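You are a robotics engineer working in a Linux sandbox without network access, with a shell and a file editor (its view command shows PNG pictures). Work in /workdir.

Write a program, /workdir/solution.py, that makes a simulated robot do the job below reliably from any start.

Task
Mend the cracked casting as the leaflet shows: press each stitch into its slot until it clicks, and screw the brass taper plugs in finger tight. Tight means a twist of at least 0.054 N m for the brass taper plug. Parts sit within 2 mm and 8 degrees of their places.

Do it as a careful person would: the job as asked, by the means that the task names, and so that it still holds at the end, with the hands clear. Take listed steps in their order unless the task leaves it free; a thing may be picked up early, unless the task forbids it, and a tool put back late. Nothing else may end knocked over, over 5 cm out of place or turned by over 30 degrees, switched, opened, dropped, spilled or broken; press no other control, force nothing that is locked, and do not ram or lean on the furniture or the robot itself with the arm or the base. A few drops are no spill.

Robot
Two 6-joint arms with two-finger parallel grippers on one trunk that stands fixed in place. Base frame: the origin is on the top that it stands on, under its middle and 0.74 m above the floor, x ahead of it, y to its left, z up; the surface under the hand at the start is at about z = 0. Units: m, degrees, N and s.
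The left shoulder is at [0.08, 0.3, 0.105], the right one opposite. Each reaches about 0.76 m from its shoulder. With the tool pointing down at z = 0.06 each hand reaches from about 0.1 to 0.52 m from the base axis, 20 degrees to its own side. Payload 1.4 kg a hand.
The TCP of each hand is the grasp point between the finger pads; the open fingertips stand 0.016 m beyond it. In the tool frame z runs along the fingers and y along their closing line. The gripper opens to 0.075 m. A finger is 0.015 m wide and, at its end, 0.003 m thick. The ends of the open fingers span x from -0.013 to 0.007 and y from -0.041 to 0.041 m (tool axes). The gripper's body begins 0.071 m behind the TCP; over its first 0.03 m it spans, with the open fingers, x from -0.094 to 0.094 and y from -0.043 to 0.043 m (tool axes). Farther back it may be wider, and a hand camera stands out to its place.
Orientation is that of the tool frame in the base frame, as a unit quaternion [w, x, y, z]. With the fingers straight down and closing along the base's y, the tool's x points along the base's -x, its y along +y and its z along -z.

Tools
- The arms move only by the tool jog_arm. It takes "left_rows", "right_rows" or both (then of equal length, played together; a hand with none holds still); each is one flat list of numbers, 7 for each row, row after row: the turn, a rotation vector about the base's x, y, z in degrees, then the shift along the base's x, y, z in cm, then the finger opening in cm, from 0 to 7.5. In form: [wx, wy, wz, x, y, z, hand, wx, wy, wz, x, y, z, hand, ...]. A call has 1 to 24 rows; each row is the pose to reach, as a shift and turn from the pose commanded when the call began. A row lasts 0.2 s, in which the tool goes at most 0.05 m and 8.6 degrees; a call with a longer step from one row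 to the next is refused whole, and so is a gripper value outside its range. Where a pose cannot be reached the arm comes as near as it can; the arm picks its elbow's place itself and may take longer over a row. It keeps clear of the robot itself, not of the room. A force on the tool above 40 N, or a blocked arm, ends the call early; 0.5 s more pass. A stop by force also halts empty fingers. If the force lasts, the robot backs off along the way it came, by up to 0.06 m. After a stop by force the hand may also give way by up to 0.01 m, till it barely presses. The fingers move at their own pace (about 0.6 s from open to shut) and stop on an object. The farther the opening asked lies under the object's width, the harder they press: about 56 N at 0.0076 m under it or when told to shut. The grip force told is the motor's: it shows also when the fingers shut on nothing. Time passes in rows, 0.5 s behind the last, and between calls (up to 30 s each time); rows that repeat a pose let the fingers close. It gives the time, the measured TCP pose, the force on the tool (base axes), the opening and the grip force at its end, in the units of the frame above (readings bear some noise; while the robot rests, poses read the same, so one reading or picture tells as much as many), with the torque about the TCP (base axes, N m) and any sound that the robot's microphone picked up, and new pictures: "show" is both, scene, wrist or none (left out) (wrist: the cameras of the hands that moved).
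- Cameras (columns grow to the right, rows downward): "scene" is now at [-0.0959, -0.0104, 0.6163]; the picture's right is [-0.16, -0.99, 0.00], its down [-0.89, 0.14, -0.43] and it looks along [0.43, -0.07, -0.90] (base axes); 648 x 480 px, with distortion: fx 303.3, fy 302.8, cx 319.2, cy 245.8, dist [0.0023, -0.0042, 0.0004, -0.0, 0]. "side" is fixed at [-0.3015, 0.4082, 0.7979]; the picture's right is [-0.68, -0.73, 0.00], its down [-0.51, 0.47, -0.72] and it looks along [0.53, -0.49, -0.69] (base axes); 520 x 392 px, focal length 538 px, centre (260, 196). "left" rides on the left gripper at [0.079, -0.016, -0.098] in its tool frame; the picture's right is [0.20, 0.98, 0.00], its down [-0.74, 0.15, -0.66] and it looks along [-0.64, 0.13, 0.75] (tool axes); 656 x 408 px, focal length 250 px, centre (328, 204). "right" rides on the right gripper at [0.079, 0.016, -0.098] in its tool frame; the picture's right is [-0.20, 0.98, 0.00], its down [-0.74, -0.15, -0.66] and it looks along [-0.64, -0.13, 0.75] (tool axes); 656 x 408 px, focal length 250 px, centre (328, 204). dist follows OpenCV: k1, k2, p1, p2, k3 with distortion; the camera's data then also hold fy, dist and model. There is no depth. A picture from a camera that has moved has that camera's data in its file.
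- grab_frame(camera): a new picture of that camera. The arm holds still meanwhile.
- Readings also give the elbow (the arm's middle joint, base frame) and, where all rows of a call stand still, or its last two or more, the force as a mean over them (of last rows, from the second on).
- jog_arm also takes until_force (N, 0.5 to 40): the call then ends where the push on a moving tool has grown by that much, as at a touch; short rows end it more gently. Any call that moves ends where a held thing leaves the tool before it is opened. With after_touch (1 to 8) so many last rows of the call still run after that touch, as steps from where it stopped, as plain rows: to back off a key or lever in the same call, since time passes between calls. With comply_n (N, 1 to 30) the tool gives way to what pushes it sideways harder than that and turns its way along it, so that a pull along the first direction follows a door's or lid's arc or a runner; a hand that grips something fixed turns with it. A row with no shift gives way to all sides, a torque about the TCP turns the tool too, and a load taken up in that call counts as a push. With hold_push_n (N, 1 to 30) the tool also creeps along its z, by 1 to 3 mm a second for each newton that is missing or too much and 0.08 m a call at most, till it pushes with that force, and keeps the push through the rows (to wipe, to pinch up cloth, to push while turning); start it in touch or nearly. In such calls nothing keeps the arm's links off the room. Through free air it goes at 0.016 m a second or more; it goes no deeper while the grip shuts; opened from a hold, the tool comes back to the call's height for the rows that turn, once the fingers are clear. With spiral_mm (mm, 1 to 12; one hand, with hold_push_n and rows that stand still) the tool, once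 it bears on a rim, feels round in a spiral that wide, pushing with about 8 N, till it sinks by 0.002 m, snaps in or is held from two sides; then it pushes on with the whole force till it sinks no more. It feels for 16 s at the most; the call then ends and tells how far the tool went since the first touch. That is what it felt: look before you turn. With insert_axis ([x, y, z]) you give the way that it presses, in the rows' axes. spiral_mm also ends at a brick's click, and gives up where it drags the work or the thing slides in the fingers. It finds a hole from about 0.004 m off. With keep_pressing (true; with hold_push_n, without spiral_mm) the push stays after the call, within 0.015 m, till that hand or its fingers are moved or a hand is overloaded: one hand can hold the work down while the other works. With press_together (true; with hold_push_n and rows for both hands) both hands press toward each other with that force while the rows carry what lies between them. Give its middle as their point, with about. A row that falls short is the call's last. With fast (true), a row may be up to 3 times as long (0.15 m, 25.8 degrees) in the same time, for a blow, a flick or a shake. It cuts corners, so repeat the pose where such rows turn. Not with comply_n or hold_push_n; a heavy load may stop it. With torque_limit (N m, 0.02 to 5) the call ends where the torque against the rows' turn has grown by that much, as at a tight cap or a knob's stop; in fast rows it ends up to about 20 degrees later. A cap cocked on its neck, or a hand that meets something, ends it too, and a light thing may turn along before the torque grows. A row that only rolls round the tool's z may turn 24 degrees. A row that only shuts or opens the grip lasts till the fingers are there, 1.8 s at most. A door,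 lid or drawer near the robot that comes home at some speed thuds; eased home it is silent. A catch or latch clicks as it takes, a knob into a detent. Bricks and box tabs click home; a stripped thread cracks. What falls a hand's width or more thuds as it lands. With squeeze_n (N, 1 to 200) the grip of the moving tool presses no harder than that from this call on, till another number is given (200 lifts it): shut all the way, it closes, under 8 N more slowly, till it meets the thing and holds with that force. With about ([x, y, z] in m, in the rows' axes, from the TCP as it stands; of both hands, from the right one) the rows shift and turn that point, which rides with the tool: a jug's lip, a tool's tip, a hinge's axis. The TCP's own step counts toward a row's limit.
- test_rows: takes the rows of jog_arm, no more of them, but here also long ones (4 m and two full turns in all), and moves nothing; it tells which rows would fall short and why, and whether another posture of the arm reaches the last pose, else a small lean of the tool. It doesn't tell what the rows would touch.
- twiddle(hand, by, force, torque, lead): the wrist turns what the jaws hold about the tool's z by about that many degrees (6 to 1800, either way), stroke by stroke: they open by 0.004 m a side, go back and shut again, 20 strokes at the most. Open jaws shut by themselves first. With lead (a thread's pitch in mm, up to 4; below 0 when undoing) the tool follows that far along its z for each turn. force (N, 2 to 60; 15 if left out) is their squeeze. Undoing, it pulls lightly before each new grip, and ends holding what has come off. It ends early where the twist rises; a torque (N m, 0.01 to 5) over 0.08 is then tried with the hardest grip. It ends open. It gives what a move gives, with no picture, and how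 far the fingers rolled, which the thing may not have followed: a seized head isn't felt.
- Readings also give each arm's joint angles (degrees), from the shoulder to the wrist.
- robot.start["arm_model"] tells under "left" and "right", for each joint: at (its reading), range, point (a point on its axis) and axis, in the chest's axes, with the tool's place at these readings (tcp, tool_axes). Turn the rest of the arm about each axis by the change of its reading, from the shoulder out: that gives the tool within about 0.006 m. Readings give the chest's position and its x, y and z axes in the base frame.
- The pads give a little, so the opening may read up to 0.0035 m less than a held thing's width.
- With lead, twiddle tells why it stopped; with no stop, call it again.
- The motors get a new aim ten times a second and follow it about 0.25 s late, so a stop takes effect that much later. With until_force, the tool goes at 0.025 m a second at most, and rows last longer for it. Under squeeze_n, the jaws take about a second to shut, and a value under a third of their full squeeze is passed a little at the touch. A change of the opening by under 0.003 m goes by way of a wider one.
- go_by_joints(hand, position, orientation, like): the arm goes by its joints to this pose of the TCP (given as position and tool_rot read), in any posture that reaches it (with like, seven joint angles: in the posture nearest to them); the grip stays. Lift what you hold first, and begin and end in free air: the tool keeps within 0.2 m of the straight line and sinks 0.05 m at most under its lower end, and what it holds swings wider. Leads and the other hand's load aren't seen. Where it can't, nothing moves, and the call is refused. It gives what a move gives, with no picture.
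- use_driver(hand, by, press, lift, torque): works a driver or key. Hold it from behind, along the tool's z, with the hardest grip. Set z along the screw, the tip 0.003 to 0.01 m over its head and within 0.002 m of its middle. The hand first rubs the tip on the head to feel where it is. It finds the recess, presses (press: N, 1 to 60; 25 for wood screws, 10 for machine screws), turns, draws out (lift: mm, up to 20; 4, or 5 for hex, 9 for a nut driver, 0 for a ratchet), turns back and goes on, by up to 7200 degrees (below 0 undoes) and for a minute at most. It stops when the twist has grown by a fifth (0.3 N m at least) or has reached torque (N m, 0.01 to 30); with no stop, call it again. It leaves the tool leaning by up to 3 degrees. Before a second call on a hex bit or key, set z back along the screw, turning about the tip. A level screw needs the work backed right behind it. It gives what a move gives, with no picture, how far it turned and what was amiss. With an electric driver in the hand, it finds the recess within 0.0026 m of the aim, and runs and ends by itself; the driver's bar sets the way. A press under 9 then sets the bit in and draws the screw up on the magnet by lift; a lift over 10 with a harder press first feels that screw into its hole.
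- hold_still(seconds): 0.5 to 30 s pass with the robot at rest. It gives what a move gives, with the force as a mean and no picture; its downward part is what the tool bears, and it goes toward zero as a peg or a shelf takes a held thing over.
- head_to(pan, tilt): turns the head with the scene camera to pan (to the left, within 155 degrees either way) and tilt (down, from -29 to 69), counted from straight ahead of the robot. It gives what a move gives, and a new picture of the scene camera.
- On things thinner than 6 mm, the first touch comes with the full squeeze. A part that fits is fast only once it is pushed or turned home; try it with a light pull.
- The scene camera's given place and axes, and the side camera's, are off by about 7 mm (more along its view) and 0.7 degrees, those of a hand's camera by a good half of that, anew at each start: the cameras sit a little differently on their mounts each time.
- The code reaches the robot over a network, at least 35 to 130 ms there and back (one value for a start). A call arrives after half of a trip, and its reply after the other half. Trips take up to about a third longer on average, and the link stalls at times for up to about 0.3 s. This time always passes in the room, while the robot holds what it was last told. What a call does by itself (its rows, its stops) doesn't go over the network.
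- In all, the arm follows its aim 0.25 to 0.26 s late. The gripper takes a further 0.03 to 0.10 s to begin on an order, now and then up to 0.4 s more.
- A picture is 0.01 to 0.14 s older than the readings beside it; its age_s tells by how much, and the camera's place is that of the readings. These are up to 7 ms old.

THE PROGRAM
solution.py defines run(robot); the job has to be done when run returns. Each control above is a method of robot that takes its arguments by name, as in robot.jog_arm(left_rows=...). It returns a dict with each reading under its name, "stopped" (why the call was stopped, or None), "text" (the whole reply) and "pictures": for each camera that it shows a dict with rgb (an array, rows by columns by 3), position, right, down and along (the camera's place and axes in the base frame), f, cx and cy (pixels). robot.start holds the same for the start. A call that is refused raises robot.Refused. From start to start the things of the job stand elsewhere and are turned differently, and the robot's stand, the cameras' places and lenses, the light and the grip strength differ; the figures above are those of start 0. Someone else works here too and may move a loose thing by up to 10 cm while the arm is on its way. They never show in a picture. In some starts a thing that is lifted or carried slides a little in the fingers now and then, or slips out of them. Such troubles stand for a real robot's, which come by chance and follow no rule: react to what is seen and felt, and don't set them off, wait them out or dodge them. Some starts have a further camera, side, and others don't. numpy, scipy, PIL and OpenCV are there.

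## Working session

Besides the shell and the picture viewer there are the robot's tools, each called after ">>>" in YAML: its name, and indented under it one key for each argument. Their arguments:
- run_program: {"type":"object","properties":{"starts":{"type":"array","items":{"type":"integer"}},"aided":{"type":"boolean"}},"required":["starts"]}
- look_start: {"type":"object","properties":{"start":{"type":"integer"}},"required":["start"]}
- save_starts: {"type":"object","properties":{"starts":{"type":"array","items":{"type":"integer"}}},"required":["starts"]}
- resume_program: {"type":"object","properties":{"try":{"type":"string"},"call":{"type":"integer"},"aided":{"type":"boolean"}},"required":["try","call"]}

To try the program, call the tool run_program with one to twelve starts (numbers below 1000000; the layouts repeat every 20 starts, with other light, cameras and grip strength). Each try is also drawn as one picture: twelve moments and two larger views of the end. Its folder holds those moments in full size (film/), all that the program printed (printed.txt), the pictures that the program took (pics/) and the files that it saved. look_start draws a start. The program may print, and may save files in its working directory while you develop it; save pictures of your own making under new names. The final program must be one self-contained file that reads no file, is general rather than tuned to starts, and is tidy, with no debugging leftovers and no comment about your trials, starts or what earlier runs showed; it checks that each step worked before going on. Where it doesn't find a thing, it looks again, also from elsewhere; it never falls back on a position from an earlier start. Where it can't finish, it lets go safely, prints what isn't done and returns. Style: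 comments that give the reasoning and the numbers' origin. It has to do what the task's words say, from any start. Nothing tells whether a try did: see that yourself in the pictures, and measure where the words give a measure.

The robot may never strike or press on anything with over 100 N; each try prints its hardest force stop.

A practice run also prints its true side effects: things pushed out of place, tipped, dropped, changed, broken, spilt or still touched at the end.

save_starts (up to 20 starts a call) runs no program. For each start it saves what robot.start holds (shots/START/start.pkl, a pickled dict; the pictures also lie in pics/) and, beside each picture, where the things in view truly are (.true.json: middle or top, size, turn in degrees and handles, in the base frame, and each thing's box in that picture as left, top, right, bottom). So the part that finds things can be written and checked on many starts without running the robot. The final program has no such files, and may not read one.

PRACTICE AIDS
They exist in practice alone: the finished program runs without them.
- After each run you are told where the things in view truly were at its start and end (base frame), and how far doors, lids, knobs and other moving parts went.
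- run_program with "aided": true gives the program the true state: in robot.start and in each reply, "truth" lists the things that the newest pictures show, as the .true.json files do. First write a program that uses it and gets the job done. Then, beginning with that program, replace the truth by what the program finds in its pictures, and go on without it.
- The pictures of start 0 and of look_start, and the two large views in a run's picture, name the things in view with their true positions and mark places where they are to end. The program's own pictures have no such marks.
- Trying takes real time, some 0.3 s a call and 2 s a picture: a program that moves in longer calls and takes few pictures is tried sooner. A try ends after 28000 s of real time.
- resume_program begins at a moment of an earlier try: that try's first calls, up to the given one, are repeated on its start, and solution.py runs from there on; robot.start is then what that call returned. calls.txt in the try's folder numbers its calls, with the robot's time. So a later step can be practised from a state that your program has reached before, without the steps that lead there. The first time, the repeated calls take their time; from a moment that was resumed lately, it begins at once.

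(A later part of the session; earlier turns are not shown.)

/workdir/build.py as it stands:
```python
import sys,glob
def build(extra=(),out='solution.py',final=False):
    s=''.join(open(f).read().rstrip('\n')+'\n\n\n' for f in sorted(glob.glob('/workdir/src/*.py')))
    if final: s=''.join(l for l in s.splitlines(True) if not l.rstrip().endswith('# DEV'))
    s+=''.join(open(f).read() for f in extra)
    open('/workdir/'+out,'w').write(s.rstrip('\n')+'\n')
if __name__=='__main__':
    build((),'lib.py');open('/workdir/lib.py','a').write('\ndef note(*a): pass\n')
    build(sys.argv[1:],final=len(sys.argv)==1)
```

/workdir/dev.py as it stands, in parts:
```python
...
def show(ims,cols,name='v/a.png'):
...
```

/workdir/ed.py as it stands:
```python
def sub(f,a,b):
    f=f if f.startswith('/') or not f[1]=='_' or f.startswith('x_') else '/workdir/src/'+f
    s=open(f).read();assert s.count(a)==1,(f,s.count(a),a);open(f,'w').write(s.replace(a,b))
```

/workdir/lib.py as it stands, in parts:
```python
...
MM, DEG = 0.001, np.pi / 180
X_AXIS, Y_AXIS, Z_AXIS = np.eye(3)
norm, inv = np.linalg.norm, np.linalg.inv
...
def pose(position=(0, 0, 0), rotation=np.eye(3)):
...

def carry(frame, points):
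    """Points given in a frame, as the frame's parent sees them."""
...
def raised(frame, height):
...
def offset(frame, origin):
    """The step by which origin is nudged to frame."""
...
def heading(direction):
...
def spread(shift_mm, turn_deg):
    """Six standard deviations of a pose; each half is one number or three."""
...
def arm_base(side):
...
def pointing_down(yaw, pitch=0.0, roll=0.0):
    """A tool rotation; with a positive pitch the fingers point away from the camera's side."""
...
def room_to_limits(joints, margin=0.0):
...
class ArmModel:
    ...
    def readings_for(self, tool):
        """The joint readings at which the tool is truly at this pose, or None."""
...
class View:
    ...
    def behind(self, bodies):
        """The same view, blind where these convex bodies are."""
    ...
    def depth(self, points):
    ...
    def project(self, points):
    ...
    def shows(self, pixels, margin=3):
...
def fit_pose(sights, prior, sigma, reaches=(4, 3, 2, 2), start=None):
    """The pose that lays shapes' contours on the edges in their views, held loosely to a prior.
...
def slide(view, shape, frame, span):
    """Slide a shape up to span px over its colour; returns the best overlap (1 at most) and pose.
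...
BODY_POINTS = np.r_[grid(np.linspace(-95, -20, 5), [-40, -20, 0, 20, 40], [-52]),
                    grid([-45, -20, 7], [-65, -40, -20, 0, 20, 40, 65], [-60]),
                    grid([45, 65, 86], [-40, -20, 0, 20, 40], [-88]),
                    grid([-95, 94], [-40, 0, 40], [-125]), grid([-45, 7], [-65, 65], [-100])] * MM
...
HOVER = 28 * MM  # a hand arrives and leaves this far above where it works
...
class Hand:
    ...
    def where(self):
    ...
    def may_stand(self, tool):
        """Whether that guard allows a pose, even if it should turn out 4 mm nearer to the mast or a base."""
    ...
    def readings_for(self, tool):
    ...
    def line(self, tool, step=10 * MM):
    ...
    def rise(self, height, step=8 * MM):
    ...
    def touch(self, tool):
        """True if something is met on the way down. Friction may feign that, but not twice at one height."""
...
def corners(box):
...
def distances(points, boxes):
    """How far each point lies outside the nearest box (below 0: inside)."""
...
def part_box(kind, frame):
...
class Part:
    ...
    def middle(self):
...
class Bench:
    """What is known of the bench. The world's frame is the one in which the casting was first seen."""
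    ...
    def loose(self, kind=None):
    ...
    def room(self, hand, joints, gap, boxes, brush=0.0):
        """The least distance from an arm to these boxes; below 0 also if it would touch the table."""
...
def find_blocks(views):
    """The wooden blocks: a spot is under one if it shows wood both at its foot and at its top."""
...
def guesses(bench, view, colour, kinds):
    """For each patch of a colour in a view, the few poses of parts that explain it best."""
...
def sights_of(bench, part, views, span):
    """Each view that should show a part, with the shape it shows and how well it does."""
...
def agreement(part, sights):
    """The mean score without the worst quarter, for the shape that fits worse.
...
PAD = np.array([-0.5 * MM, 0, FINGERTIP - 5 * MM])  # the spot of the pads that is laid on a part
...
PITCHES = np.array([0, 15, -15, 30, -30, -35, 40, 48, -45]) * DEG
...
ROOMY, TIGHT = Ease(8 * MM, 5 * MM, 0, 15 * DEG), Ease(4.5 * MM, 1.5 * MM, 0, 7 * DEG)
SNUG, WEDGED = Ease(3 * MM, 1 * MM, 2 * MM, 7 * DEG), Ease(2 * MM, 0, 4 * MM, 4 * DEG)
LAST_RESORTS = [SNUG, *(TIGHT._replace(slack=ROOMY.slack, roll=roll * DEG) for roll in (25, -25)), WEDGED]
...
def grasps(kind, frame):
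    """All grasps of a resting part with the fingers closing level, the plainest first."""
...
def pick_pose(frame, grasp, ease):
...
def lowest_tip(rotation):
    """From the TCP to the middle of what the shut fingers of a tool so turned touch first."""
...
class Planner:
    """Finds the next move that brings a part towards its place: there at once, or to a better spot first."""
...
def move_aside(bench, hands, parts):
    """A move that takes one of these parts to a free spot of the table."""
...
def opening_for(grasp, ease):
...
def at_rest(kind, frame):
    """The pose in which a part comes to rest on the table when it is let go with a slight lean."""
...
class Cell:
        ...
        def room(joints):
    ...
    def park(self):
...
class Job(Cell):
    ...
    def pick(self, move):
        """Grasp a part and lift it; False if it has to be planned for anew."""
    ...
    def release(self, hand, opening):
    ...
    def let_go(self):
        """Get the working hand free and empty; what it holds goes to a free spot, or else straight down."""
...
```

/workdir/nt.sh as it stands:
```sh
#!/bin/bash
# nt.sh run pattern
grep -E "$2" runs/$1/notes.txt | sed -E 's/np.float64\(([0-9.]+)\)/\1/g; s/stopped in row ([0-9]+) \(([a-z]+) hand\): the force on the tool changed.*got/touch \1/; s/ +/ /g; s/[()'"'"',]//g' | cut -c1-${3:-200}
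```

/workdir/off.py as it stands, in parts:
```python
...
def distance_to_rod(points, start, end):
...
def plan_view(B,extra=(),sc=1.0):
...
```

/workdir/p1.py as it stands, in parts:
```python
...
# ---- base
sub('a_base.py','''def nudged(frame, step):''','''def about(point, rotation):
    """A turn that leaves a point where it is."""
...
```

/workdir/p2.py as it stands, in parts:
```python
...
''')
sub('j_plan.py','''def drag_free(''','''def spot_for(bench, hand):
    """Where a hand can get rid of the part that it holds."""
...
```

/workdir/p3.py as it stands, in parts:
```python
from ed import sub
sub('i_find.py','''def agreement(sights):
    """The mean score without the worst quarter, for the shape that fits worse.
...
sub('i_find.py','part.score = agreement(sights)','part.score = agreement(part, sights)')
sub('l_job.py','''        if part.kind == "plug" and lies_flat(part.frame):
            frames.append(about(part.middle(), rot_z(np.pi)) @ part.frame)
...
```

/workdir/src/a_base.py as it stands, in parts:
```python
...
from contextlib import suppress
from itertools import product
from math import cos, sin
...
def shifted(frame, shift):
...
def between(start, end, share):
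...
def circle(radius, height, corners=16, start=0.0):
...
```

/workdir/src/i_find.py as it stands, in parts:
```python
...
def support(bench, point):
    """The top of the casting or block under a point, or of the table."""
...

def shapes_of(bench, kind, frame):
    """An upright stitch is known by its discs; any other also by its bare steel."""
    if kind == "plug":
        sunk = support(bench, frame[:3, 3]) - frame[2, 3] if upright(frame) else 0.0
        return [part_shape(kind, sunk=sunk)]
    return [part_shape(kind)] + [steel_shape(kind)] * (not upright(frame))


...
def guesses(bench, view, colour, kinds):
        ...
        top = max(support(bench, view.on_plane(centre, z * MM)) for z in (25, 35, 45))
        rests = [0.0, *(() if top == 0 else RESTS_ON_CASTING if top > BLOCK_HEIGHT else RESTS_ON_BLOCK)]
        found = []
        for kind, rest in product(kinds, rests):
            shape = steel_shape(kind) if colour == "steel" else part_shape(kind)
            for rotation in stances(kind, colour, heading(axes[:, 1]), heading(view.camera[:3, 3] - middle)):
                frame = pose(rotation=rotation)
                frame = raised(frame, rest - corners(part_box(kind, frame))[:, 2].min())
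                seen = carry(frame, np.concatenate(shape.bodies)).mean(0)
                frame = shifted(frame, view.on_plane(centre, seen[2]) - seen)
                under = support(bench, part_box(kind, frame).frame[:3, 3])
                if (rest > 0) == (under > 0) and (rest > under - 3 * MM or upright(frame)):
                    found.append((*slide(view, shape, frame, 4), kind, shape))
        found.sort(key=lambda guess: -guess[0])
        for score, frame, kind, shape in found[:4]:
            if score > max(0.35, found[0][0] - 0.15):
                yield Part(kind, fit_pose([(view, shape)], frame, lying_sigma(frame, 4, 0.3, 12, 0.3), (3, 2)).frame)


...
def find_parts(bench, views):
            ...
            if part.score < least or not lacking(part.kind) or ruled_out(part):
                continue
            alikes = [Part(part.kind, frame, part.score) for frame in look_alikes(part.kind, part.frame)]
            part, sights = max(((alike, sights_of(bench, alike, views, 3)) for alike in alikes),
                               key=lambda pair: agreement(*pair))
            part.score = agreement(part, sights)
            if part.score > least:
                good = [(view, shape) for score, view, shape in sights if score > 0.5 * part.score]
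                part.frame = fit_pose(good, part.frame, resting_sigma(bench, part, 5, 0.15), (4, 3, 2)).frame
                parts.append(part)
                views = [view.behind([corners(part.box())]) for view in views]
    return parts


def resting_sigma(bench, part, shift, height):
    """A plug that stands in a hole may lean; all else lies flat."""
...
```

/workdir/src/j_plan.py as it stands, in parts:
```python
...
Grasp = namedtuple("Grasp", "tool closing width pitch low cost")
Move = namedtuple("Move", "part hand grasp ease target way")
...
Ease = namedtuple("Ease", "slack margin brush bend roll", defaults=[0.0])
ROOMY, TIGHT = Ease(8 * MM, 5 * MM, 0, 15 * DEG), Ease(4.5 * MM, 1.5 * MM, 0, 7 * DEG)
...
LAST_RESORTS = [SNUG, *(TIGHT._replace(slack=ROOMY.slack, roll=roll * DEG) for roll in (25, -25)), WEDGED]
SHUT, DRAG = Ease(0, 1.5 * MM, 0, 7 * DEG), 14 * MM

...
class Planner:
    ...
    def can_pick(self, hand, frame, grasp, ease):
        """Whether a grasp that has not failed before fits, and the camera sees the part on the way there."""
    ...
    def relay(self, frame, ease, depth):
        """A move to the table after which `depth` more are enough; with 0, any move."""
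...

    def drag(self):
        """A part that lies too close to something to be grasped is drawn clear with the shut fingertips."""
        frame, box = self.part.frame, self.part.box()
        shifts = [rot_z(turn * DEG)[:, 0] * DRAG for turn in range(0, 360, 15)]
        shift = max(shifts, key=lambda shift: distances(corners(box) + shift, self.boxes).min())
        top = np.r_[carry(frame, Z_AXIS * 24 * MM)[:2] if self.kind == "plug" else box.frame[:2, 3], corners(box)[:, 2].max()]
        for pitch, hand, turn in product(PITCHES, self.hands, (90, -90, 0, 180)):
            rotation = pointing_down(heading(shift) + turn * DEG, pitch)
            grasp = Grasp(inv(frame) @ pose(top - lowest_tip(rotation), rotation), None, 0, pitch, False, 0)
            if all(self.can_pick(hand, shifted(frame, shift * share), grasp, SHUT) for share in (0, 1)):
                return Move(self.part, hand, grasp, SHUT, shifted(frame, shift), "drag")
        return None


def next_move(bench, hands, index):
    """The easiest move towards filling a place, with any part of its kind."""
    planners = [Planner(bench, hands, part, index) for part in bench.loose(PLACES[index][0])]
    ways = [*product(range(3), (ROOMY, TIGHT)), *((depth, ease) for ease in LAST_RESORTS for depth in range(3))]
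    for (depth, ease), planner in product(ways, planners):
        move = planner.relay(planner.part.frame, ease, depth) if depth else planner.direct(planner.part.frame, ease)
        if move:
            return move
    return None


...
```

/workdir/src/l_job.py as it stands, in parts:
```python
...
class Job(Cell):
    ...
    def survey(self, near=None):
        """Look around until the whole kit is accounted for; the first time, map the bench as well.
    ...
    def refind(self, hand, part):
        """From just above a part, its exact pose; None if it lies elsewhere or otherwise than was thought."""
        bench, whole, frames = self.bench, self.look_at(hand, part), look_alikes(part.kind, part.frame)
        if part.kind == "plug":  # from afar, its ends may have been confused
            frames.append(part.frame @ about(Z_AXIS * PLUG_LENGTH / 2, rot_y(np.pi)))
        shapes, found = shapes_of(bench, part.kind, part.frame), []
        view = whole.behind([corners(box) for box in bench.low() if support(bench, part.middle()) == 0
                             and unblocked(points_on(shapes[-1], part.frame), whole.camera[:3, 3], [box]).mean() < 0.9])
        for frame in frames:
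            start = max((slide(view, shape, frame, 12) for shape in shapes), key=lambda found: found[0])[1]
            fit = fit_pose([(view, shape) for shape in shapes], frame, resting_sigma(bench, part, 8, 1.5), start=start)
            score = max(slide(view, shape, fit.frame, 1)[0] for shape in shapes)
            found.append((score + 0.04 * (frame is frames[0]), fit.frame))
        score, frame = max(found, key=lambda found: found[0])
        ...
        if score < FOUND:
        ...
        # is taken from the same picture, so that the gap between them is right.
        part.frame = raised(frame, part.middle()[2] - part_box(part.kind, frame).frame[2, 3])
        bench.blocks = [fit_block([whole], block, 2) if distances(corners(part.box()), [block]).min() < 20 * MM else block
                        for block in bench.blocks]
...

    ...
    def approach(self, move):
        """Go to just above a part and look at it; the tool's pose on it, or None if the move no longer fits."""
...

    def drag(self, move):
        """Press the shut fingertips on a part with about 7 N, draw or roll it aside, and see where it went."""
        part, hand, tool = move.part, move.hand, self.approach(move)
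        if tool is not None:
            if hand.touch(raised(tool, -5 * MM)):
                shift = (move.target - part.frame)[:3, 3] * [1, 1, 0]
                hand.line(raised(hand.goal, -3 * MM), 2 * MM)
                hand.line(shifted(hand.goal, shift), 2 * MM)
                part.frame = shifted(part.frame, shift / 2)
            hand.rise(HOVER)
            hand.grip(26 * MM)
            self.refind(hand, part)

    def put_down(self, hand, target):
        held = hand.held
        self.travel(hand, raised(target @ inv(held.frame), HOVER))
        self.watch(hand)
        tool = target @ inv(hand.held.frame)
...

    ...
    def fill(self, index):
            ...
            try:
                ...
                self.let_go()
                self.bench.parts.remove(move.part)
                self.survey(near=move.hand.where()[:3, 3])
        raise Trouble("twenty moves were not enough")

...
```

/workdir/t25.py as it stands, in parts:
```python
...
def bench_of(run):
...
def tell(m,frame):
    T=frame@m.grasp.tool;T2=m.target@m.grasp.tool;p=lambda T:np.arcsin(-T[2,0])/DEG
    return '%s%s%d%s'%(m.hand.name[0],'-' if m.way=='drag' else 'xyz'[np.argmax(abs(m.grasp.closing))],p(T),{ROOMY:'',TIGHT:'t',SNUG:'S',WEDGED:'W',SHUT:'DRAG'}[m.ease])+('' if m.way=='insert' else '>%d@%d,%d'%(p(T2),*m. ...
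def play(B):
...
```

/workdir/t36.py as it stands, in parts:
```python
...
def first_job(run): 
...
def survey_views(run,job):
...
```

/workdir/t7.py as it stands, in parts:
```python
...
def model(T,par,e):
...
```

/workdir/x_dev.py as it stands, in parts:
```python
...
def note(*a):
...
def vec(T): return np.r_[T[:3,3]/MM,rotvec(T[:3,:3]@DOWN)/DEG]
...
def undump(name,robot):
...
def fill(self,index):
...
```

```bash
cd /workdir && python3 - <<'E'
from ed import sub
sub('i_find.py','''                part.frame = fit_pose(good, part.frame, resting_sigma(bench, part, 5, 0.15), (4, 3, 2)).frame
''','''                fit = fit_pose(good, part.frame, resting_sigma(bench, part, 5, 0.15), (4, 3, 2))
                part.frame = levelled(bench, part.kind, fit.frame)
''')
sub('i_find.py','''def shapes_of(bench''','''def levelled(bench, kind, frame):
    """Unless a part is sunk into a hole or a groove, it lies flat on what is under it."""
    box = part_box(kind, frame)
    top = support(bench, box.frame[:3, 3])
    sunk = top > 0 and corners(box)[:, 2].min() < top - 2.5 * MM
    return frame if sunk else raised(at_rest(kind, frame), top)


def shapes_of(bench''')
sub('l_job.py','''        part.frame = raised(frame, part.middle()[2] - part_box(part.kind, frame).frame[2, 3])
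''','''        part.frame = levelled(bench, part.kind, raised(frame, part.middle()[2] - part_box(part.kind, frame).frame[2, 3]))
''')
E
python3 build.py x_dev.py && time python3 t43.py 026_start20 026_start22 026_start30 026_start23 026_start38 && python3 t25.py 026_start20 026_start22 026_start30 026_start23 026_start38
```

```text
026_start20 12 views 2s: s0.84 s0.82 l0.81 p0.78 p0.78 p0.77 m0.74 p0.66 p0.64[ 158. -262.    7.][0. 1. 0.][  1. -10.   0.] m0.64
026_start22 12 views 3s: m0.85 s0.82 p0.77 p0.77 p0.76 s0.74 l0.72 m0.72 p0.66 p0.77[ 269. -365.    7.][0. 1. 0.][ 5. -9. -0.]
026_start30 12 views 6s: p0.84 m0.82 s0.81 s0.80 p0.80 l0.77 p0.76[ 157. -430.    7.][0. 1. 0.][-10.   1.  -0.] p0.76[ 321. -420.    7.][0. 1. 0.][ 8. -6.  0.] p0.68 m0.53[361. 156.   5.][0. 1. 0.][ 9. -5.  0.]
026_start23 12 views 2s: l0.84 s0.83 s0.81 p0.80 p0.79 m0.79 p0.79 m0.78 p0.77 p0.72
026_start38 32 views 24s: p0.87 l0.86 s0.86 p0.84 p0.84 p0.83 m0.83 p0.82 m0.77 s0.59[233. 125.  16.][-1. -0. -0.][-9.  3.  0.]
026_start20 10 l:ry0 | m:ry0 | m:ry0W(4s) | s:ly0>0@330,10 ry0 | s:ly0>0@330,10 ry0 | p:ry0 | p:ry0 | p:ry0 | p:rx-29>-29@370,-189 rx0 | p:NONE[array([ 158., -262.,    7.])] | 
026_start22 10 l:ry0 | m:ry40 | m:ry15 | s:ry15 | s:ly0>0@410,110 ry29 | p:ry0 | p:ry0 | p:ry0 | p:rx0 | p:rx-35>55@350,-329 ry0 | 
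026_start30 10 l:ry0 | m:ry15 | m:lz0>0@354,142 lx48>-32@350,148 ry-14 | s:ry0 | s:ry-14 | p:ry0 | p:ry0t | p:ry-30>-29@150,-509 ry0 | p:rx0>0@168,-509 rx-35>55@150,-509 ry0 | p:rx30>29@279,-534 rx-35>55@270,-549 ry0 | 
026_start23 10 l:ly0 | m:ry30 | m:ry0 | s:ry0t | s:ly0>0@350,130 ry29 | p:rx0 | p:ry0 | p:rx0 | p:ry0 | p:rx-29>-29@330,-269 ry0 | 
026_start38 10 l:ry39 | m:ry0 | m:ry0 | s:ry29 | s:ry-29>50@189,68 ry0 | p:ry0 | p:ry0 | p:ry0 | p:ry0 | p:ry0 | 
real	0m32.546s
user	0m40.536s
sys	0m1.024s
```

```bash
cd /workdir && cat > t46.py <<'E'
from t25 import *
B=bench_of('026_start20');im=plan_view(B,sc=1.0)
print(B.casting[:3,3]/MM,heading(B.casting[:3,0])/DEG)
p=min(B.parts,key=lambda p:norm(p.middle()[:2]/MM-(158,-262)))
print(carry(inv(B.casting),corners(p.box()))/MM)
show([im],1)
E
python3 t46.py; ls runs/026_start20/film | head -20; ls runs | tail -30
```

```text
[ 238. -185.   24.] 0.5859819646132985
[[-89. -59. -24.]
 [-87. -95. -24.]
 [-89. -59. -11.]
 [-87. -95. -11.]
 [-75. -58. -24.]
 [-73. -94. -24.]
 [-75. -58. -11.]
 [-73. -94. -11.]]
00_0s.png
01_18s.png
02_43s.png
03_76s.png
04_98s.png
05_128s.png
06_168s.png
07_212s.png
08_267s.png
09_371s.png
10_461s.png
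11_557s.png
021_start9
022_start7
023_start7
024_start7
025_start0
025_start1
025_start11
025_start15
025_start5
025_start6
025_start7
025_start9
026_start20
026_start21
026_start22
026_start23
026_start24
026_start30
026_start31
026_start32
026_start34
026_start37
026_start38
026_start39
027_start23
028_start23
029_start20
030_start20
031_start20
032_start23
```

View /workdir/v/a.png

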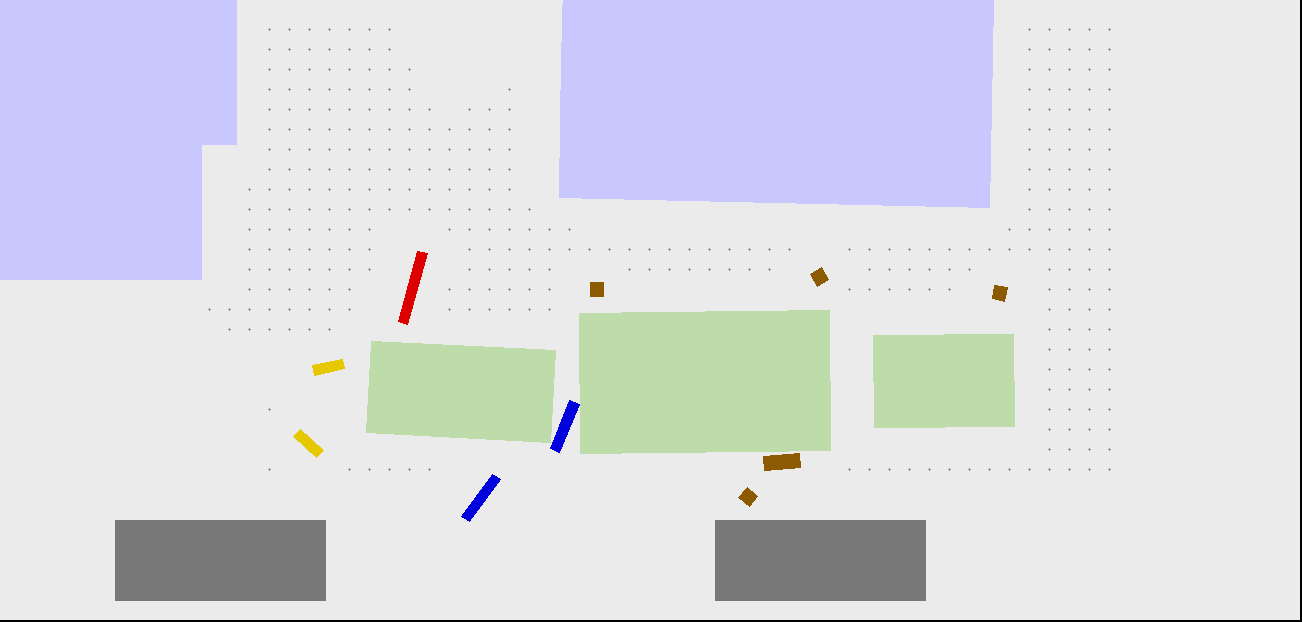

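View /workdir/start0/pics/000_scene.png

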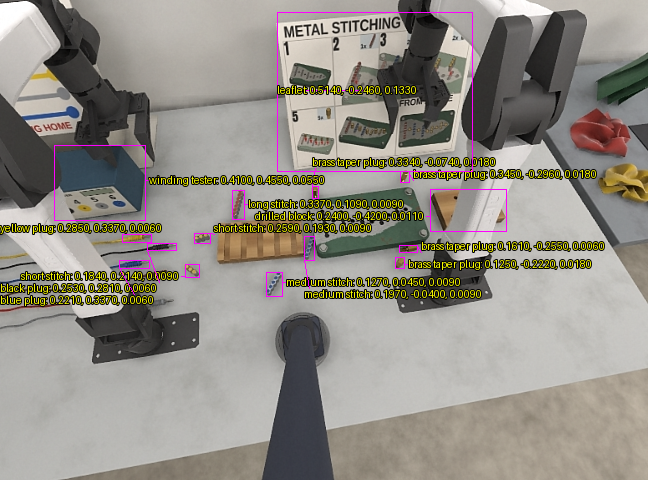

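```bash
cd /workdir && cat > t47.py <<'E'
from t25 import *
B=bench_of('026_start20');job=Job(R);job.bench=B
p=min(B.parts,key=lambda p:norm(p.middle()[:2]/MM-(158,-262)));B.parts=[p]
pl=Planner(B,job.hands,p,9)
top=np.r_[carry(p.frame,Z_AXIS*24*MM)[:2],corners(p.box())[:,2].max()]-X_AXIS*2*MM
h=pl.hands[0]
for pitch in PITCHES[:5]:
  for roll in (0,-15,15):
    L=[]
    for yaw in range(0,360,15):
        Rm=pointing_down(yaw*DEG,pitch,roll*DEG);tool=pose(top-lowest_tip(Rm),Rm)
        J=[h.model.readings_for(raised(tool,z)) for z in (0,HOVER)]
        if min(room_to_limits(j) for j in J)<3*DEG: L.append('  . ');continue
        rm=B.room(h,J[0],0,pl.boxes)/MM
        L.append('%3.0f%s'%(max(rm,-9),' ' if h.may_stand(tool) else 'g'))
    print('%3.0f %3.0f'%(pitch/DEG,roll),''.join(L))
print('end to end')
for g in grasps('plug',p.frame):
  if g.closing[2] and abs(g.pitch)<0.6:
    L=[]
    for roll in (0,-25,25):
        tool=pick_pose(p.frame,g,SNUG._replace(roll=roll*DEG))
        J=[h.model.readings_for(raised(tool,z)) for z in (0,HOVER)]
        if min(room_to_limits(j) for j in J)<3*DEG: L.append('  . ');continue
        P=carry(tool,BODY_POINTS);b=arm_base(-1)
        L.append('%3.0f d%3.0f'%(max(B.room(h,J[0],opening_for(g,SNUG),pl.boxes)/MM,-9),distance_to_rod(P,b*[1,1,0],b)/MM))
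    print('%3.0f %4.0f %3.1f x%4.0f'%(g.pitch/DEG,heading(tool[:3,0])/DEG,g.cost,carry(p.frame@g.tool,PAD)[0]/MM),L)
E
python3 t47.py; grep -E "MOVE|WITHDRAW|TROUBLE|FAILED|reply" runs/031_start20/notes.txt | cut -c1-220 | tail -20; cat e14.py
```

```text
  0   0  -1g -1g -1g -1g  1g  3g  7g  6g  5g  5g  5g  .   .   .   .   .   5g  6g  7g  4g  2g -1g -1g -1g
  0 -15  -2g -1g -0g  1g  4g  7g  9g  8g  7g  6g  .   .   .   .   .   .   2g  3g  4g  0g -1g -2g -3  -3g
  0  15  -2g -3g -3g -2g -1g  0g  4g  3g  2g  3g  3g  5g  .   .   .   .   .   8g  9g  7g  4g  1g -0g -0g
 15   0  -1g -1g -1g  0g  1g  4g  7g  7g  6g  .   .   .   .   .   .   .   .   .   7g  5g  2g  0g -1g -1g
 15 -15  -1g -1g -0g  1g  3g  7g  9g  9g  9g  .   .   .   .   .   .   .   .   3g  4g  2g -0g -1g -2g -2g
 15  15  -1g -2g -2g -1g -0g  2g  4g  3g  3g  4g  .   .   .   .   .   .   .   .   .   7g  4g  1g -0g -1g
-15   0  -2g -2g -2g -1g  1g  2g  7g  6g  4g  3g  2g  1g  .   .   .   3g  4g  6g  7g  3g  1g -1g -2g -2g
-15 -15  -2g -1g -1g  1g  3g  7g  9g  7g  5g  3g  2g  .   .   .   1g  1g  2g  3g  2g -1g -1g -3  -3  -3g
-15  15  -2g -3g -3g -3g -2  -1   2   3g  2g  1g  1g  1g  1g  .   .   .   .   7g  9g  7g  3g  1g -1g -1g
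 30   0   2g  1g  1g  2g  4g  6g  7g  .   .   .   .   .   .   .   .   .   .   .   .   .   4g  2g  1g  1g
 30 -15   1g  2g  3g  4g  5g  7g  9g  .   .   .   .   .   .   .   .   .   .   .   .   .   3g  1g  0g  0g
 30  15   1g  0g  0g  1g  2g  4g  3g  2g  .   .   .   .   .   .   .   .   .   .   .   .   5g  4g  3g  2g
-30   0  -4  -4  -4  -4  -4  -4  -4  -3g  2g  0g  0g  0g  .   .   .   .   0g  0g -2g -2g -3g -4  -4  -4 
-30 -15  -9  -9  -9  -9  -9g -6g  3g -1g -9g -9g -9g  .   .   .  -9g -2g  3g -1g -9g -9g -5  -9  -9  -9 
-30  15  -9  -9  -9  -9  -9  -9  -9  -9   1g  3g -2g -6g -9g  .   .   .   .  -9g -7g  2g -4g -8g -9g -5g
end to end
  0    4 2.0 x 158 ['  . ', '  . ', '  . ']
  0 -176 2.0 x 158 [' -6 d 17', ' -9 d 15', ' -9 d 40']
  0    4 3.3 x 162 ['  . ', '  . ', '  . ']
  0 -176 3.3 x 162 [' -9 d 20', ' -9 d 19', ' -9 d 42']
  0    4 3.3 x 154 ['  . ', ' -9 d 22', '  . ']
  0 -176 3.3 x 154 [' -5 d 13', ' -9 d 12', ' -9 d 39']
 15    4 3.5 x 158 ['  . ', '  . ', '  . ']
-15    4 3.5 x 158 ['  1 d 12', ' -9 d 23', '  . ']
 15 -176 3.5 x 158 [' -3 d 13', ' -9 d 11', ' -9 d 38']
-15 -176 3.5 x 158 [' -9 d 49', ' -9 d 44', ' -9 d 65']
 15    4 4.8 x 162 ['  . ', '  . ', '  . ']
-15    4 4.8 x 162 ['  . ', ' -9 d 23', '  . ']
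 15 -176 4.8 x 162 [' -5 d 10', ' -9 d  8', ' -9 d 37']
-15 -176 4.8 x 162 [' -9 d 52', ' -9 d 47', ' -9 d 67']
 15    4 4.8 x 154 ['  . ', '  . ', '  . ']
-15    4 4.8 x 154 ['  5 d 11', ' -9 d 22', '  . ']
 15 -176 4.8 x 154 [' -0 d 12', ' -9 d 10', ' -9 d 37']
-15 -176 4.8 x 154 [' -7 d 45', ' -9 d 40', ' -9 d 62']
 30    4 5.0 x 158 ['  . ', '  . ', '  . ']
-30    4 5.0 x 158 ['  . ', ' -9 d 16', '  . ']
 30 -176 5.0 x 158 ['  0 d 11', ' -9 d  9', ' -9 d 37']
-30 -176 5.0 x 158 [' -9 d 83', ' -9 d 75', ' -9 d 96']
 30    4 6.3 x 162 ['  . ', '  . ', '  . ']
-30    4 6.3 x 162 ['  . ', ' -9 d 19', '  . ']
 30 -176 6.3 x 162 [' -3 d  9', ' -9 d  7', ' -9 d 37']
-30 -176 6.3 x 162 [' -9 d 86', ' -9 d 78', ' -9 d 99']
 30    4 6.3 x 154 ['  . ', '  . ', '  . ']
-30    4 6.3 x 154 ['  . ', ' -9 d 12', '  . ']
 30 -176 6.3 x 154 ['  4 d 11', ' -9 d 10', ' -9 d 34']
-30 -176 6.3 x 154 [' -9 d 79', ' -9 d 71', ' -9 d 92']
  247    reply stopped in row 10 (right hand): the force on the tool changed by as much as was asked; the commanded pose now lies on the row's line, as far along as the tool got None
  248    reply stopped in row 3 (right hand): the force on the tool changed by as much as was asked; the commanded pose now lies on the row's line, as far along as the tool got None
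def ask(hand,tool):
    poses=[hand.model.readings_for(raised(tool,z)) for z in (HOVER,HOVER/2,0)]
    via=np.r_[poses[0][0],PARKED[1:]]
    path=[*np.linspace(hand.joints,via,7)[1:],*np.linspace(via,poses[0],6)[1:],poses[1],poses[2]]
    t=hand.robot.test_rows(**hand.rows([links(j,hand.side)[0] for j in path]))['text']
    m=re.search(r'short by ([0-9.]+)',t)
    return ('%2d'%(float(m.group(1))*1000)+'/'+t.split('row ')[1][:2]) if m else ' ok  '
def run(robot):
    job=undump('/workdir/runs/026_start23/fill5.pkl',robot)
    part=min(job.bench.loose(),key=lambda p:norm(p.middle()[:2]/MM-(124,-336)))
    job.park()
    pl=Planner(job.bench,job.hands,part,5);h=job.hands[0]
    spot=carry(part.frame,Z_AXIS*31*MM);out=heading(spot-h.model.errors[:3]-arm_base(-1))
    for turn in (-90,-60,-30,-15,0,15,30,60,90):
      for pitch in (0,-15,-30):
        L=[]
        for roll in (-30,-20,-10,0,10,20,30):
            R=pointing_down(out+turn*DEG,pitch*DEG,roll*DEG);tool=pose(spot-R@PAD,R)
            J=[h.model.readings_for(raised(tool,z)) for z in (0,HOVER)]
            if min(room_to_limits(j) for j in J)<0: L.append('    -     ');continue
            L.append('%s r%3.0f'%(ask(h,tool),job.bench.room(h,J[0],24*MM,pl.boxes)/MM))
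        print('%4d %4d'%(turn,pitch),' | '.join(L))
```

```bash
cd /workdir && python3 - <<'E'
from ed import sub
s=open('src/j_plan.py').read()
a=s.index('    def drag(self):');b=s.index('def next_move(')
s=s[:a]+'''    def pressing_poses(self):
        """The ways to set the shut fingertips on the part's top, a little towards its free side."""
        frame, box = self.part.frame, corners(self.part.box())
        top = np.r_[(carry(frame, Z_AXIS * 24 * MM) if self.kind == "plug" else box.mean(0))[:2], box[:, 2].max()]
        top = max(circle(2 * MM, 0) + top, key=lambda spot: distances(spot[None], self.boxes)[0])
        for pitch, roll, hand, yaw in product(PITCHES[:-2], (0, 15, -15), self.hands, range(0, 360, 15)):
            rotation = pointing_down(yaw * DEG, pitch, roll * DEG)
            grasp = Grasp(inv(frame) @ pose(top - lowest_tip(rotation), rotation), None, 0, pitch, False, 0)
            if self.can_pick(hand, frame, grasp, SHUT):
                yield hand, grasp

    def drag(self):
        """A part that lies too close to something to be grasped is drawn to where it can be."""
        frame, box, poses = self.part.frame, corners(self.part.box()), list(islice(self.pressing_poses(), 20))
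        for length in DRAGS if poses else ():
            shifts = sorted(circle(length, 0, 12), key=lambda shift: -distances(box + shift, self.boxes).min())
            for shift in shifts:
                gaps, end = [distances(box + shift * k / 4, self.boxes).min() for k in range(5)], shifted(frame, shift)
                if min(gaps) > min(gaps[0] - 0.5 * MM, 5 * MM) and self.relay(end, TIGHT, 0):
                    for hand, grasp in poses:
                        if all(self.can_pick(hand, between(frame, end, share), grasp, SHUT) for share in (0.5, 1)):
                            return Move(self.part, hand, grasp, SHUT, end, "drag")
        return None


'''+s[b:]
open('src/j_plan.py','w').write(s)
sub('j_plan.py','SHUT, DRAG = Ease(0, 1.5 * MM, 0, 7 * DEG), 14 * MM','SHUT, DRAGS = Ease(0, 1.5 * MM, 0, 7 * DEG), np.array([15, 30, 45, 60]) * MM')
sub('a_base.py','from itertools import product','from itertools import islice, product')
sub('/workdir/t25.py',"+('' if m.way=='insert'","+('' if m.way!='drag' else str(vec(T)))+('' if m.way=='insert'")
E
python3 build.py x_dev.py && time python3 t25.py 026_start20
```

```text
026_start20 10 l:ry0 | m:ry0 | m:ry0W | s:ly0>0@330,10 ry0 | s:ly0>0@330,10 ry0 | p:ry0 | p:ry0 | p:ry0 | p:rx-29>-29@370,-189 rx0 | p:NONE[array([ 158., -262.,    7.])](6s) | 
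real	0m11.576s
user	0m11.710s
sys	0m0.052s
```

```bash
cd /workdir && cat > t48.py <<'E'
from t25 import *
B=bench_of('026_start20');job=Job(R);job.bench=B
p=min(B.parts,key=lambda p:norm(p.middle()[:2]/MM-(158,-262)));B.parts=[p]
pl=Planner(B,job.hands,p,9)
for h,g in pl.pressing_poses(): print(h.name,vec(p.frame@g.tool),g.pitch/DEG)
for x in (158,150,143,136,128):
    L=[]
    for y in range(-340,-150,15):
        f=shifted(p.frame,np.array([x-158,y+262,0])*MM)
        L.append(next((c for c,e in zip('RTSrrW',(ROOMY,TIGHT,*LAST_RESORTS)) if any(pl.can_pick(h,f,g,e) for g in grasps('plug',f) for h in pl.hands)),'.'))
    print(x,' '.join(L))
E
time python3 t48.py
```

```text
right [ 161. -268.   30.    0.   23.   87.] -14.999999999999998
158 . . . . . . . . . . . T T
150 . . . . . . . . . W S R R
143 . . . . . . . . . W W R R
136 . . . . . . . . . . W R R
128 . . . . . . . . . W T R R
real	0m34.593s
user	0m34.616s
sys	0m0.028s
```

```bash
cd /workdir && python3 - <<'E'
from ed import sub
s=open('src/l_job.py').read()
a=s.index('    def drag(self, move):');b=s.index('    def put_down(')
s=s[:a]+'''    def drag(self, move):
        """Press the shut fingertips on a part with about 7 N and draw it aside; it may roll or stay behind."""
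        part, hand, tool = move.part, move.hand, self.approach(move)
        if tool is not None:
            if hand.touch(raised(tool, -5 * MM)):
                note("drag touch", offset(hand.where(), tool) / spread(1, 1))  # DEV
                hand.line(raised(hand.goal, -3 * MM), 2 * MM)
                hand.line(shifted(hand.goal, (move.target - part.frame)[:3, 3] * [1, 1, 0]), 2 * MM)
                note("dragged", offset(hand.where(), tool) / spread(1, 1), hand.reply[hand.name + "_force"])  # DEV
            hand.rise(HOVER)
            self.find_anew(part, hand)

    def find_anew(self, part, hand):
        self.bench.parts.remove(part)
        self.survey(near=hand.where()[:3, 3])

'''+s[b:]
open('src/l_job.py','w').write(s)
sub('l_job.py','''                self.bench.parts.remove(move.part)
                self.survey(near=move.hand.where()[:3, 3])
''','''                self.find_anew(move.part, move.hand)
''')
sub('j_plan.py','np.array([15, 30, 45, 60]) * MM','np.array([15, 30, 45, 65, 90]) * MM')
sub('j_plan.py','circle(length, 0, 12)','circle(length, 0, 24)')
E
python3 build.py x_dev.py && time python3 t25.py 026_start20
```

```text
026_start20 10 l:ry0 | m:ry0 | m:ry0W(3s) | s:ly0>0@330,10 ry0 | s:ly0>0@330,10 ry0 | p:ry0 | p:ry0 | p:ry0 | p:rx-29>-29@370,-189 rx0 | p:r--14DRAG[ 161. -268.   30.    0.   23.   87.]>-14@133,-157 rx-14>-14@370,-147 lx48>-42@330,10 ry0(11s) | 
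real	0m16.980s
user	0m16.934s
sys	0m0.058s
```

```bash
cd /workdir && cat > e15.py <<'E'
def run(robot):
    job=undump('/workdir/runs/026_start20/fill5.pkl',robot);job.searches=1;B=job.bench
    for p in B.loose(): p.frame=levelled(B,p.kind,p.frame)
    near=lambda at:min(B.loose(),key=lambda p:norm(p.middle()[:2]/MM-at))
    m=move_aside(B,job.hands,[near((125,-222))])
    if job.pick(m): job.put_down(m.hand,m.target)
    others=[p for p in B.loose('plug') if p is not near((158,-262))];loose=Bench.loose
    Bench.loose=lambda s,kind=None:[p for p in loose(s,kind) if kind is None or p not in others]
    Job.screw=lambda s,h,i:(s.release(h,22*MM),h.rise(HOVER))
    try: job.fill(9)
    except Trouble as t: note('FAILED',t);job.let_go()
    job.park()
E
python3 build.py x_dev.py e15.py; grep DUMP runs/026_start20/notes.txt
```

```text
  158 DUMP fill1.pkl call 89
  236 DUMP fill5.pkl call 140
```

>>> resume_program:
  try: "026_start20"
  call: 140
  aided: true

```text
start 20: the program ran to its end; ended at 521 s after 851 calls; force stops 0; side effects: none; picture: runs/033_start20/film.png
truly, at the start (base frame, m): long stitch middle [0.337, 0.109, 0.009], turned 74.0 degrees; brass taper plug middle [0.334, -0.074, 0.018], turned -69.0 degrees; medium stitch middle [0.127, 0.045, 0.009], turned 54.0 degrees; brass taper plug middle [0.345, -0.296, 0.018], turned 179.0 degrees; medium stitch middle [0.197, -0.04, 0.009], turned -113.0 degrees; brass taper plug middle [0.327, -0.477, 0.018], turned 16.0 degrees; short stitch middle [0.259, 0.193, 0.009], turned -168.0 degrees; brass taper plug middle [0.161, -0.255, 0.006], turned 3.0 degrees; short stitch middle [0.184, 0.214, 0.009], turned -42.0 degrees; brass taper plug middle [0.125, -0.222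, 0.018], turned -97.0 degrees; leaflet middle [0.514, -0.246, 0.133], turned -91.0 degrees; yellow plug middle [0.285, 0.337, 0.006], turned 179.0 degrees; winding tester middle [0.41, 0.455, 0.055], turned -90.0 degrees; black plug middle [0.253, 0.281, 0.006], turned 179.0 degrees; blue plug middle [0.221, 0.337, 0.006], turned 179.0 degrees; drilled block middle [0.24, -0.42, 0.011], turned -90.0 degrees
truly, at the end (base frame, m): long stitch middle [0.337, 0.109, 0.009], turned 74.0 degrees; brass taper plug middle [0.334, -0.074, 0.018], turned -69.0 degrees; medium stitch middle [0.127, 0.045, 0.009], turned 54.0 degrees; brass taper plug middle [0.345, -0.296, 0.018], turned 179.0 degrees; medium stitch middle [0.246, -0.124, 0.025], turned 90.0 degrees; brass taper plug middle [0.327, -0.477, 0.018], turned 16.0 degrees; short stitch middle [0.259, 0.193, 0.009], turned -168.0 degrees; brass taper plug middle [0.251, -0.271, 0.04], turned -79.0 degrees; short stitch middle [0.184, 0.214, 0.009], turned -42.0 degrees; brass taper plug middle [0.373, -0.187, 0.018], turned 179.0 degrees; drilled block middle [0.24, -0.42, 0.011], turned -90.0 degrees; red plug middle [0.157, 0.337, 0.006], turned 179.0 degrees; blue plug middle [0.221, 0.337, 0.006], turned 179.0 degrees; grey plug middle [0.125, 0.281, 0.006], turned 179.0 degrees; brown plug middle [0.189, 0.281, 0.006], turned 179.0 degrees; yellow plug middle [0.285, 0.337, 0.006], turned 179.0 degrees
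```

```bash
cd /workdir; ./nt.sh 033_start20 "MOVE|drag|WITHDRAW|TROUBLE|FAILED|survey|refind|gripped|put down|LANDED" 230; cat runs/033_start20/printed.txt | tail -5
```

```text
 243 refind plug [0.80 0.75 0.77] [ 0.3 0.5 -0.4 -0.1 -0.2 0.5] | me [ 123.2 -227.5 17.6] true [ 125. -222. 18.] y-97 t0
 243 MOVE 9 plug right set down 8.0 [ 125.7 -227.9 42.5 1.2 15. -8.8] [ 370. -192.6 42.5 11.8 11.8 -89.4]
 254 refind plug [0.77 0.72 0.75] [ 0.1 -0.1 -0.7 -0.2 0.2 1.5] | me [ 123.2 -227.6 17.3] true [ 125. -222. 18.] y-97 t0
 261 gripped 10.8 | me [ 123.2 -227.6 18. ] true [ 125. -222. 18.] y-98 t1
 275 put down [ 0.2 0.4 -0.6 -0.2 0.4 0. ] | me [ 370.3 -189.4 18. ] true [ 373. -187. 18.] y179 t0
 278 MOVE 9 plug right drag 0.0 [ 160.6 -268.3 29.8 0. 23.3 86.9] [ 134.6 -253.3 29.8 0. 23.3 86.9]
 309 refind plug [0.79 0.67] [ 1.2 1.3 -0. -0.1 0. 0. ] | me [ 159.1 -261. 6.5] true [ 161. -255. 6.] y3 t90
 316 drag touch [-0.8 -0.8 -0.2 -0.3 0.3 -0.2]
 321 dragged [-27.2 14.5 -4.1 -0.1 -0.6 -0.3] [2.7 1.5 -0.4]
 339 survey 4 [plug 0.69 array[ 157.  -259.6 6.5]]
 339 MOVE 9 plug right drag 0.0 [ 159.4 -264.4 29.2 11.8 11.8 89.4] [ 144.9 -260.5 29.2 11.8 11.8 89.4]
 362 refind plug [0.83 0.69] [-0.1 -0.4 -0.2 -0.1 -0.2 0. ] | me [ 156.9 -260. 6.3] true [ 158. -254. 6.] y0 t90
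 370 drag touch [-0.3 -0.4 -0.4 -0.3 0.1 0.2]
 373 dragged [-13.1 5.8 -3.8 0.2 -0.4 0. ] [2.2 0.5 0.0]
 394 survey 4 [plug 0.78 array[ 153.8 -259.6 6.5]]
 394 MOVE 9 plug right set down 2.0 [ 153.8 -266.1 19.3 -11.7 11.8 88.8] [ 144.4 -453.2 19.3 -3.9 14.7 29.8]
 404 refind plug [0.97 0.76] [-0.5 -0.4 0.5 -0.1 0.6 0. ] | me [ 153.5 -260. 7. ] true [ 155. -254. 6.] y169 t90
 414 gripped 12.5 | me [ 153.5 -260. 6.5] true [ 151. -254. 6.] y0 t90
 427 put down [-0.9 0.3 1.3 0.1 0.1 0.2] | me [ 149.1 -449.7 6.5] true [ 151. -445. 6.] y-137 t90
 430 MOVE 9 plug right set down 8.0 [ 135.8 -457.4 18.2 45.4 12.1 -144.1] [ 138.3 -530. 33.4 0. -55. 0. ]
 442 refind plug [0.90 0.59] [ 1.9 -0.5 0.3 -0.1 -0.1 -0. ] | me [ 151. -450.2 6.8] true [ 151. -445. 6.] y109 t90
 452 gripped 12.5 | me [ 151. -450.2 6.5] true [ 151. -445. 6.] y94 t90
 470 put down [ 2.6 0. 0.3 0.4 -1.3 -0.2] | me [ 153. -530.1 18. ] true [ 154. -527. 18.] y-180 t2
 473 MOVE 9 plug right insert 8.0 [ 153. -529.6 42.8 0. -0. -90.2] [ 249.2 -275.3 66.9 0. 0. 11.2]
 482 refind plug [0.90 0.85 0.83] [ 2.4 -2.4 -0.5 0.1 0.1 0.2] | me [ 155.4 -532.5 17.5] true [ 155. -527. 18.] y-180 t0
 490 gripped 10.8 | me [ 155.4 -532.5 18. ] true [ 155. -527. 18.] y-180 t1
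 513 LANDED 0 lead [ 1. -0.5 0. 0. -0. -0. ] at [-0.3 0.3 -1.6 -0.4 -0.1 0.2] tips 24.9
```

```bash
cd /workdir && cat > t49.py <<'E'
from t36 import *
np.set_printoptions(precision=2,suppress=True,linewidth=170)
run='025_start11';job=first_job(run);V=survey_views(run,job);B0=job.bench
B=Bench(B0.casting,B0.tall);B.blocks=find_blocks(V)
at=np.array([457,-70])*MM
ims=[]
for k,v in enumerate(V):
    for p in guesses(B,v,'brass',['plug']):
        if norm(p.middle()[:2]-at)<25*MM:
            S_=sights_of(B,p,V,3);print(k,p.middle()/MM,p.frame[:3,2],'%.2f'%agreement(p,S_),np.array([s[0] for s in S_]))
    c=v.project(np.r_[at,0.018])
    if v.shows(c[None])[0] and v.depth(np.r_[at,0.018])>0:
        im=np.uint8(np.sqrt(v.light.clip(0,1.3)/1.3)*255);c=np.int32(c)
        ims.append(cv2.resize(cv2.getRectSubPix(im,(60,60),tuple(map(float,c))),(240,240),interpolation=cv2.INTER_NEAREST))
show(ims,5)
E
python3 t49.py
```

```text
1 [468.74 -77.82   6.52] [ 0.89 -0.46  0.  ] 0.47 [0.81 0.24]
1 [451.28 -68.58  17.95] [ 0. -0. -1.] 0.49 [0.79 0.58]
1 [451.66 -67.9   17.99] [ 0. -0. -1.] 0.49 [0.74 0.63]
1 [469.8  -77.84   6.5 ] [-0.89  0.46 -0.  ] 0.47 [0.73 0.33]
11 [456.62 -69.15  18.  ] [ 0.  0. -1.] 0.55 [0.75 0.79]
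11 [456.89 -69.38  18.01] [ 0. -0. -1.] 0.55 [0.77 0.77]
11 [461.93 -77.73   6.5 ] [ 0.51 -0.86 -0.  ] 0.51 [0.25 0.9 ]
11 [462.15 -79.31   6.51] [-0.54  0.84  0.  ] 0.45 [0.27 0.75]
```

View /workdir/v/a.png

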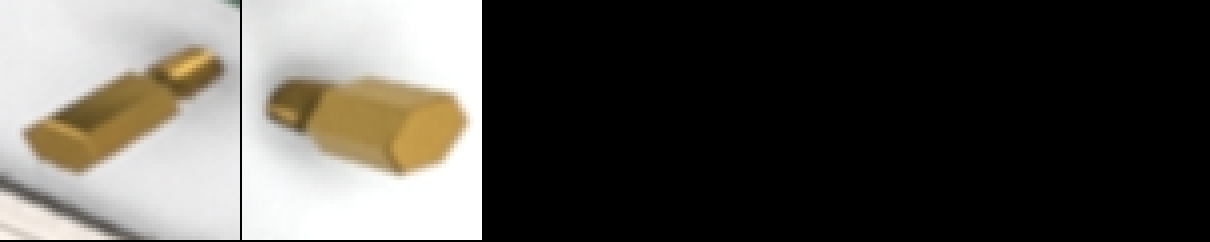

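```bash
cd /workdir && python3 - <<'E'
from ed import sub
sub('i_find.py','''                seen = carry(frame, np.concatenate(shape.bodies)).mean(0)
''','''                seen = carry(frame, np.percentile(np.concatenate(shape.bodies), [0, 100], 0).mean(0))
''')
sub('i_find.py','found.append((*slide(view, shape, frame, 4), kind, shape))','found.append((*slide(view, shape, frame, 6), kind, shape))')
E
python3 build.py x_dev.py && time python3 t43.py
```

```text
025_start0 12 views 5s: p0.80 p0.79 p0.77 l0.75 m0.72 p0.72 s0.68 s0.66 p0.57[ 154. -254.    7.][0. 1. 0.][  0. -10.   0.] m0.51[192. -34.   9.][0. 0. 1.][-0. -0. 10.]
025_start11 12 views 6s: p0.82 s0.82 l0.80 p0.79 p0.75 p0.72 p0.71 m0.68 s0.66 m0.60[243.   4.   9.][0. 0. 1.][ 0. -0. 10.]
025_start15 12 views 7s: m0.82 p0.81 p0.81 p0.81 s0.79 p0.78 m0.76 p0.76 s0.67 l0.64
025_start5 12 views 2s: p0.83 m0.82 p0.82 p0.81 p0.80 l0.79 p0.79 s0.77 s0.74 m0.72
025_start6 12 views 4s: s0.85 p0.83 p0.79 p0.78 m0.77 p0.76 p0.76 l0.74 m0.68 s0.52[405. -24.   9.][0. 0. 1.][-0. -0. 10.]
025_start7 12 views 2s: m0.81 l0.80 p0.79 p0.79 s0.78 p0.78 p0.77 m0.76 p0.75 s0.74
025_start9 12 views 2s: s0.83 p0.81 m0.81 p0.80 p0.80 p0.78 m0.75 p0.75 s0.73 l0.70
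026_start20 12 views 2s: s0.84 s0.82 l0.81 p0.79 p0.78 p0.78 m0.74 p0.66 p0.64[ 158. -262.    7.][0. 1. 0.][  1. -10.   0.] m0.64
026_start21 12 views 2s: m0.82 l0.82 p0.80 s0.80 p0.79 p0.79 s0.79 p0.76 p0.75 m0.71
026_start22 12 views 3s: m0.85 s0.82 p0.77 p0.77 p0.75 s0.74 p0.78[ 268. -365.    7.][0. 1. 0.][ 5. -9. -0.] l0.72 m0.72 p0.64
026_start23 12 views 2s: l0.84 s0.83 s0.81 p0.80 p0.79 m0.79 p0.79 m0.78 p0.78 p0.73
026_start24 12 views 3s: s0.86 m0.82 s0.82 l0.81 p0.81 p0.81 p0.80 m0.78 p0.74 p0.59[ 354. -501.   18.][0. 0. 1.][-0.  0. 10.]
026_start30 12 views 5s: p0.84 m0.82 s0.81 s0.80 p0.80 l0.77 p0.76[ 157. -430.    7.][0. 1. 0.][-10.   1.  -0.] p0.76[ 321. -420.    7.][0. 1. 0.][ 8. -6.  0.] p0.68 m0.53[361. 156.   5.][0. 1. 0.][ 9. -5.  0.]
026_start31 12 views 2s: p0.87 s0.86 p0.84 p0.80 l0.80 p0.80 s0.78 p0.72[ 451. -347.    7.][0. 1. 0.][10.  0.  0.] m0.71 m0.66
026_start32 12 views 2s: p0.83 p0.82 p0.80 m0.79 s0.75 p0.75 m0.74 p0.73[251.  -2.   7.][0. 1. 0.][-4.  9. -0.] l0.72 s0.69
026_start34 12 views 3s: p0.82 s0.79 l0.78 s0.78 p0.77 m0.77 p0.76[ 257. -444.    7.][0. 1. 0.][-9.  4. -0.] m0.72 p0.71 p0.50[ 465. -329.    7.][0. 1. 0.][9. 4. 0.]
026_start37 12 views 2s: l0.84 s0.83 p0.81 m0.80 s0.80 p0.75 p0.71 p0.75 m0.68 p0.67
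026_start38 32 views 19s: l0.87 p0.87 s0.86 p0.84 p0.84 m0.83 p0.83 p0.81 m0.77 s0.59[233. 125.  16.][-1. -0. -0.][-9.  3.  0.]
026_start39 12 views 2s: p0.85 p0.84 s0.83 p0.82 p0.81 p0.80 s0.78 m0.77 m0.74 l0.72
real	0m52.746s
user	1m26.998s
sys	0m1.863s
```

```bash
cd /workdir && rm -rf src_old4 && cp -r src src_old4 && python3 build.py x_dev.py
```

```text
(no output)
```

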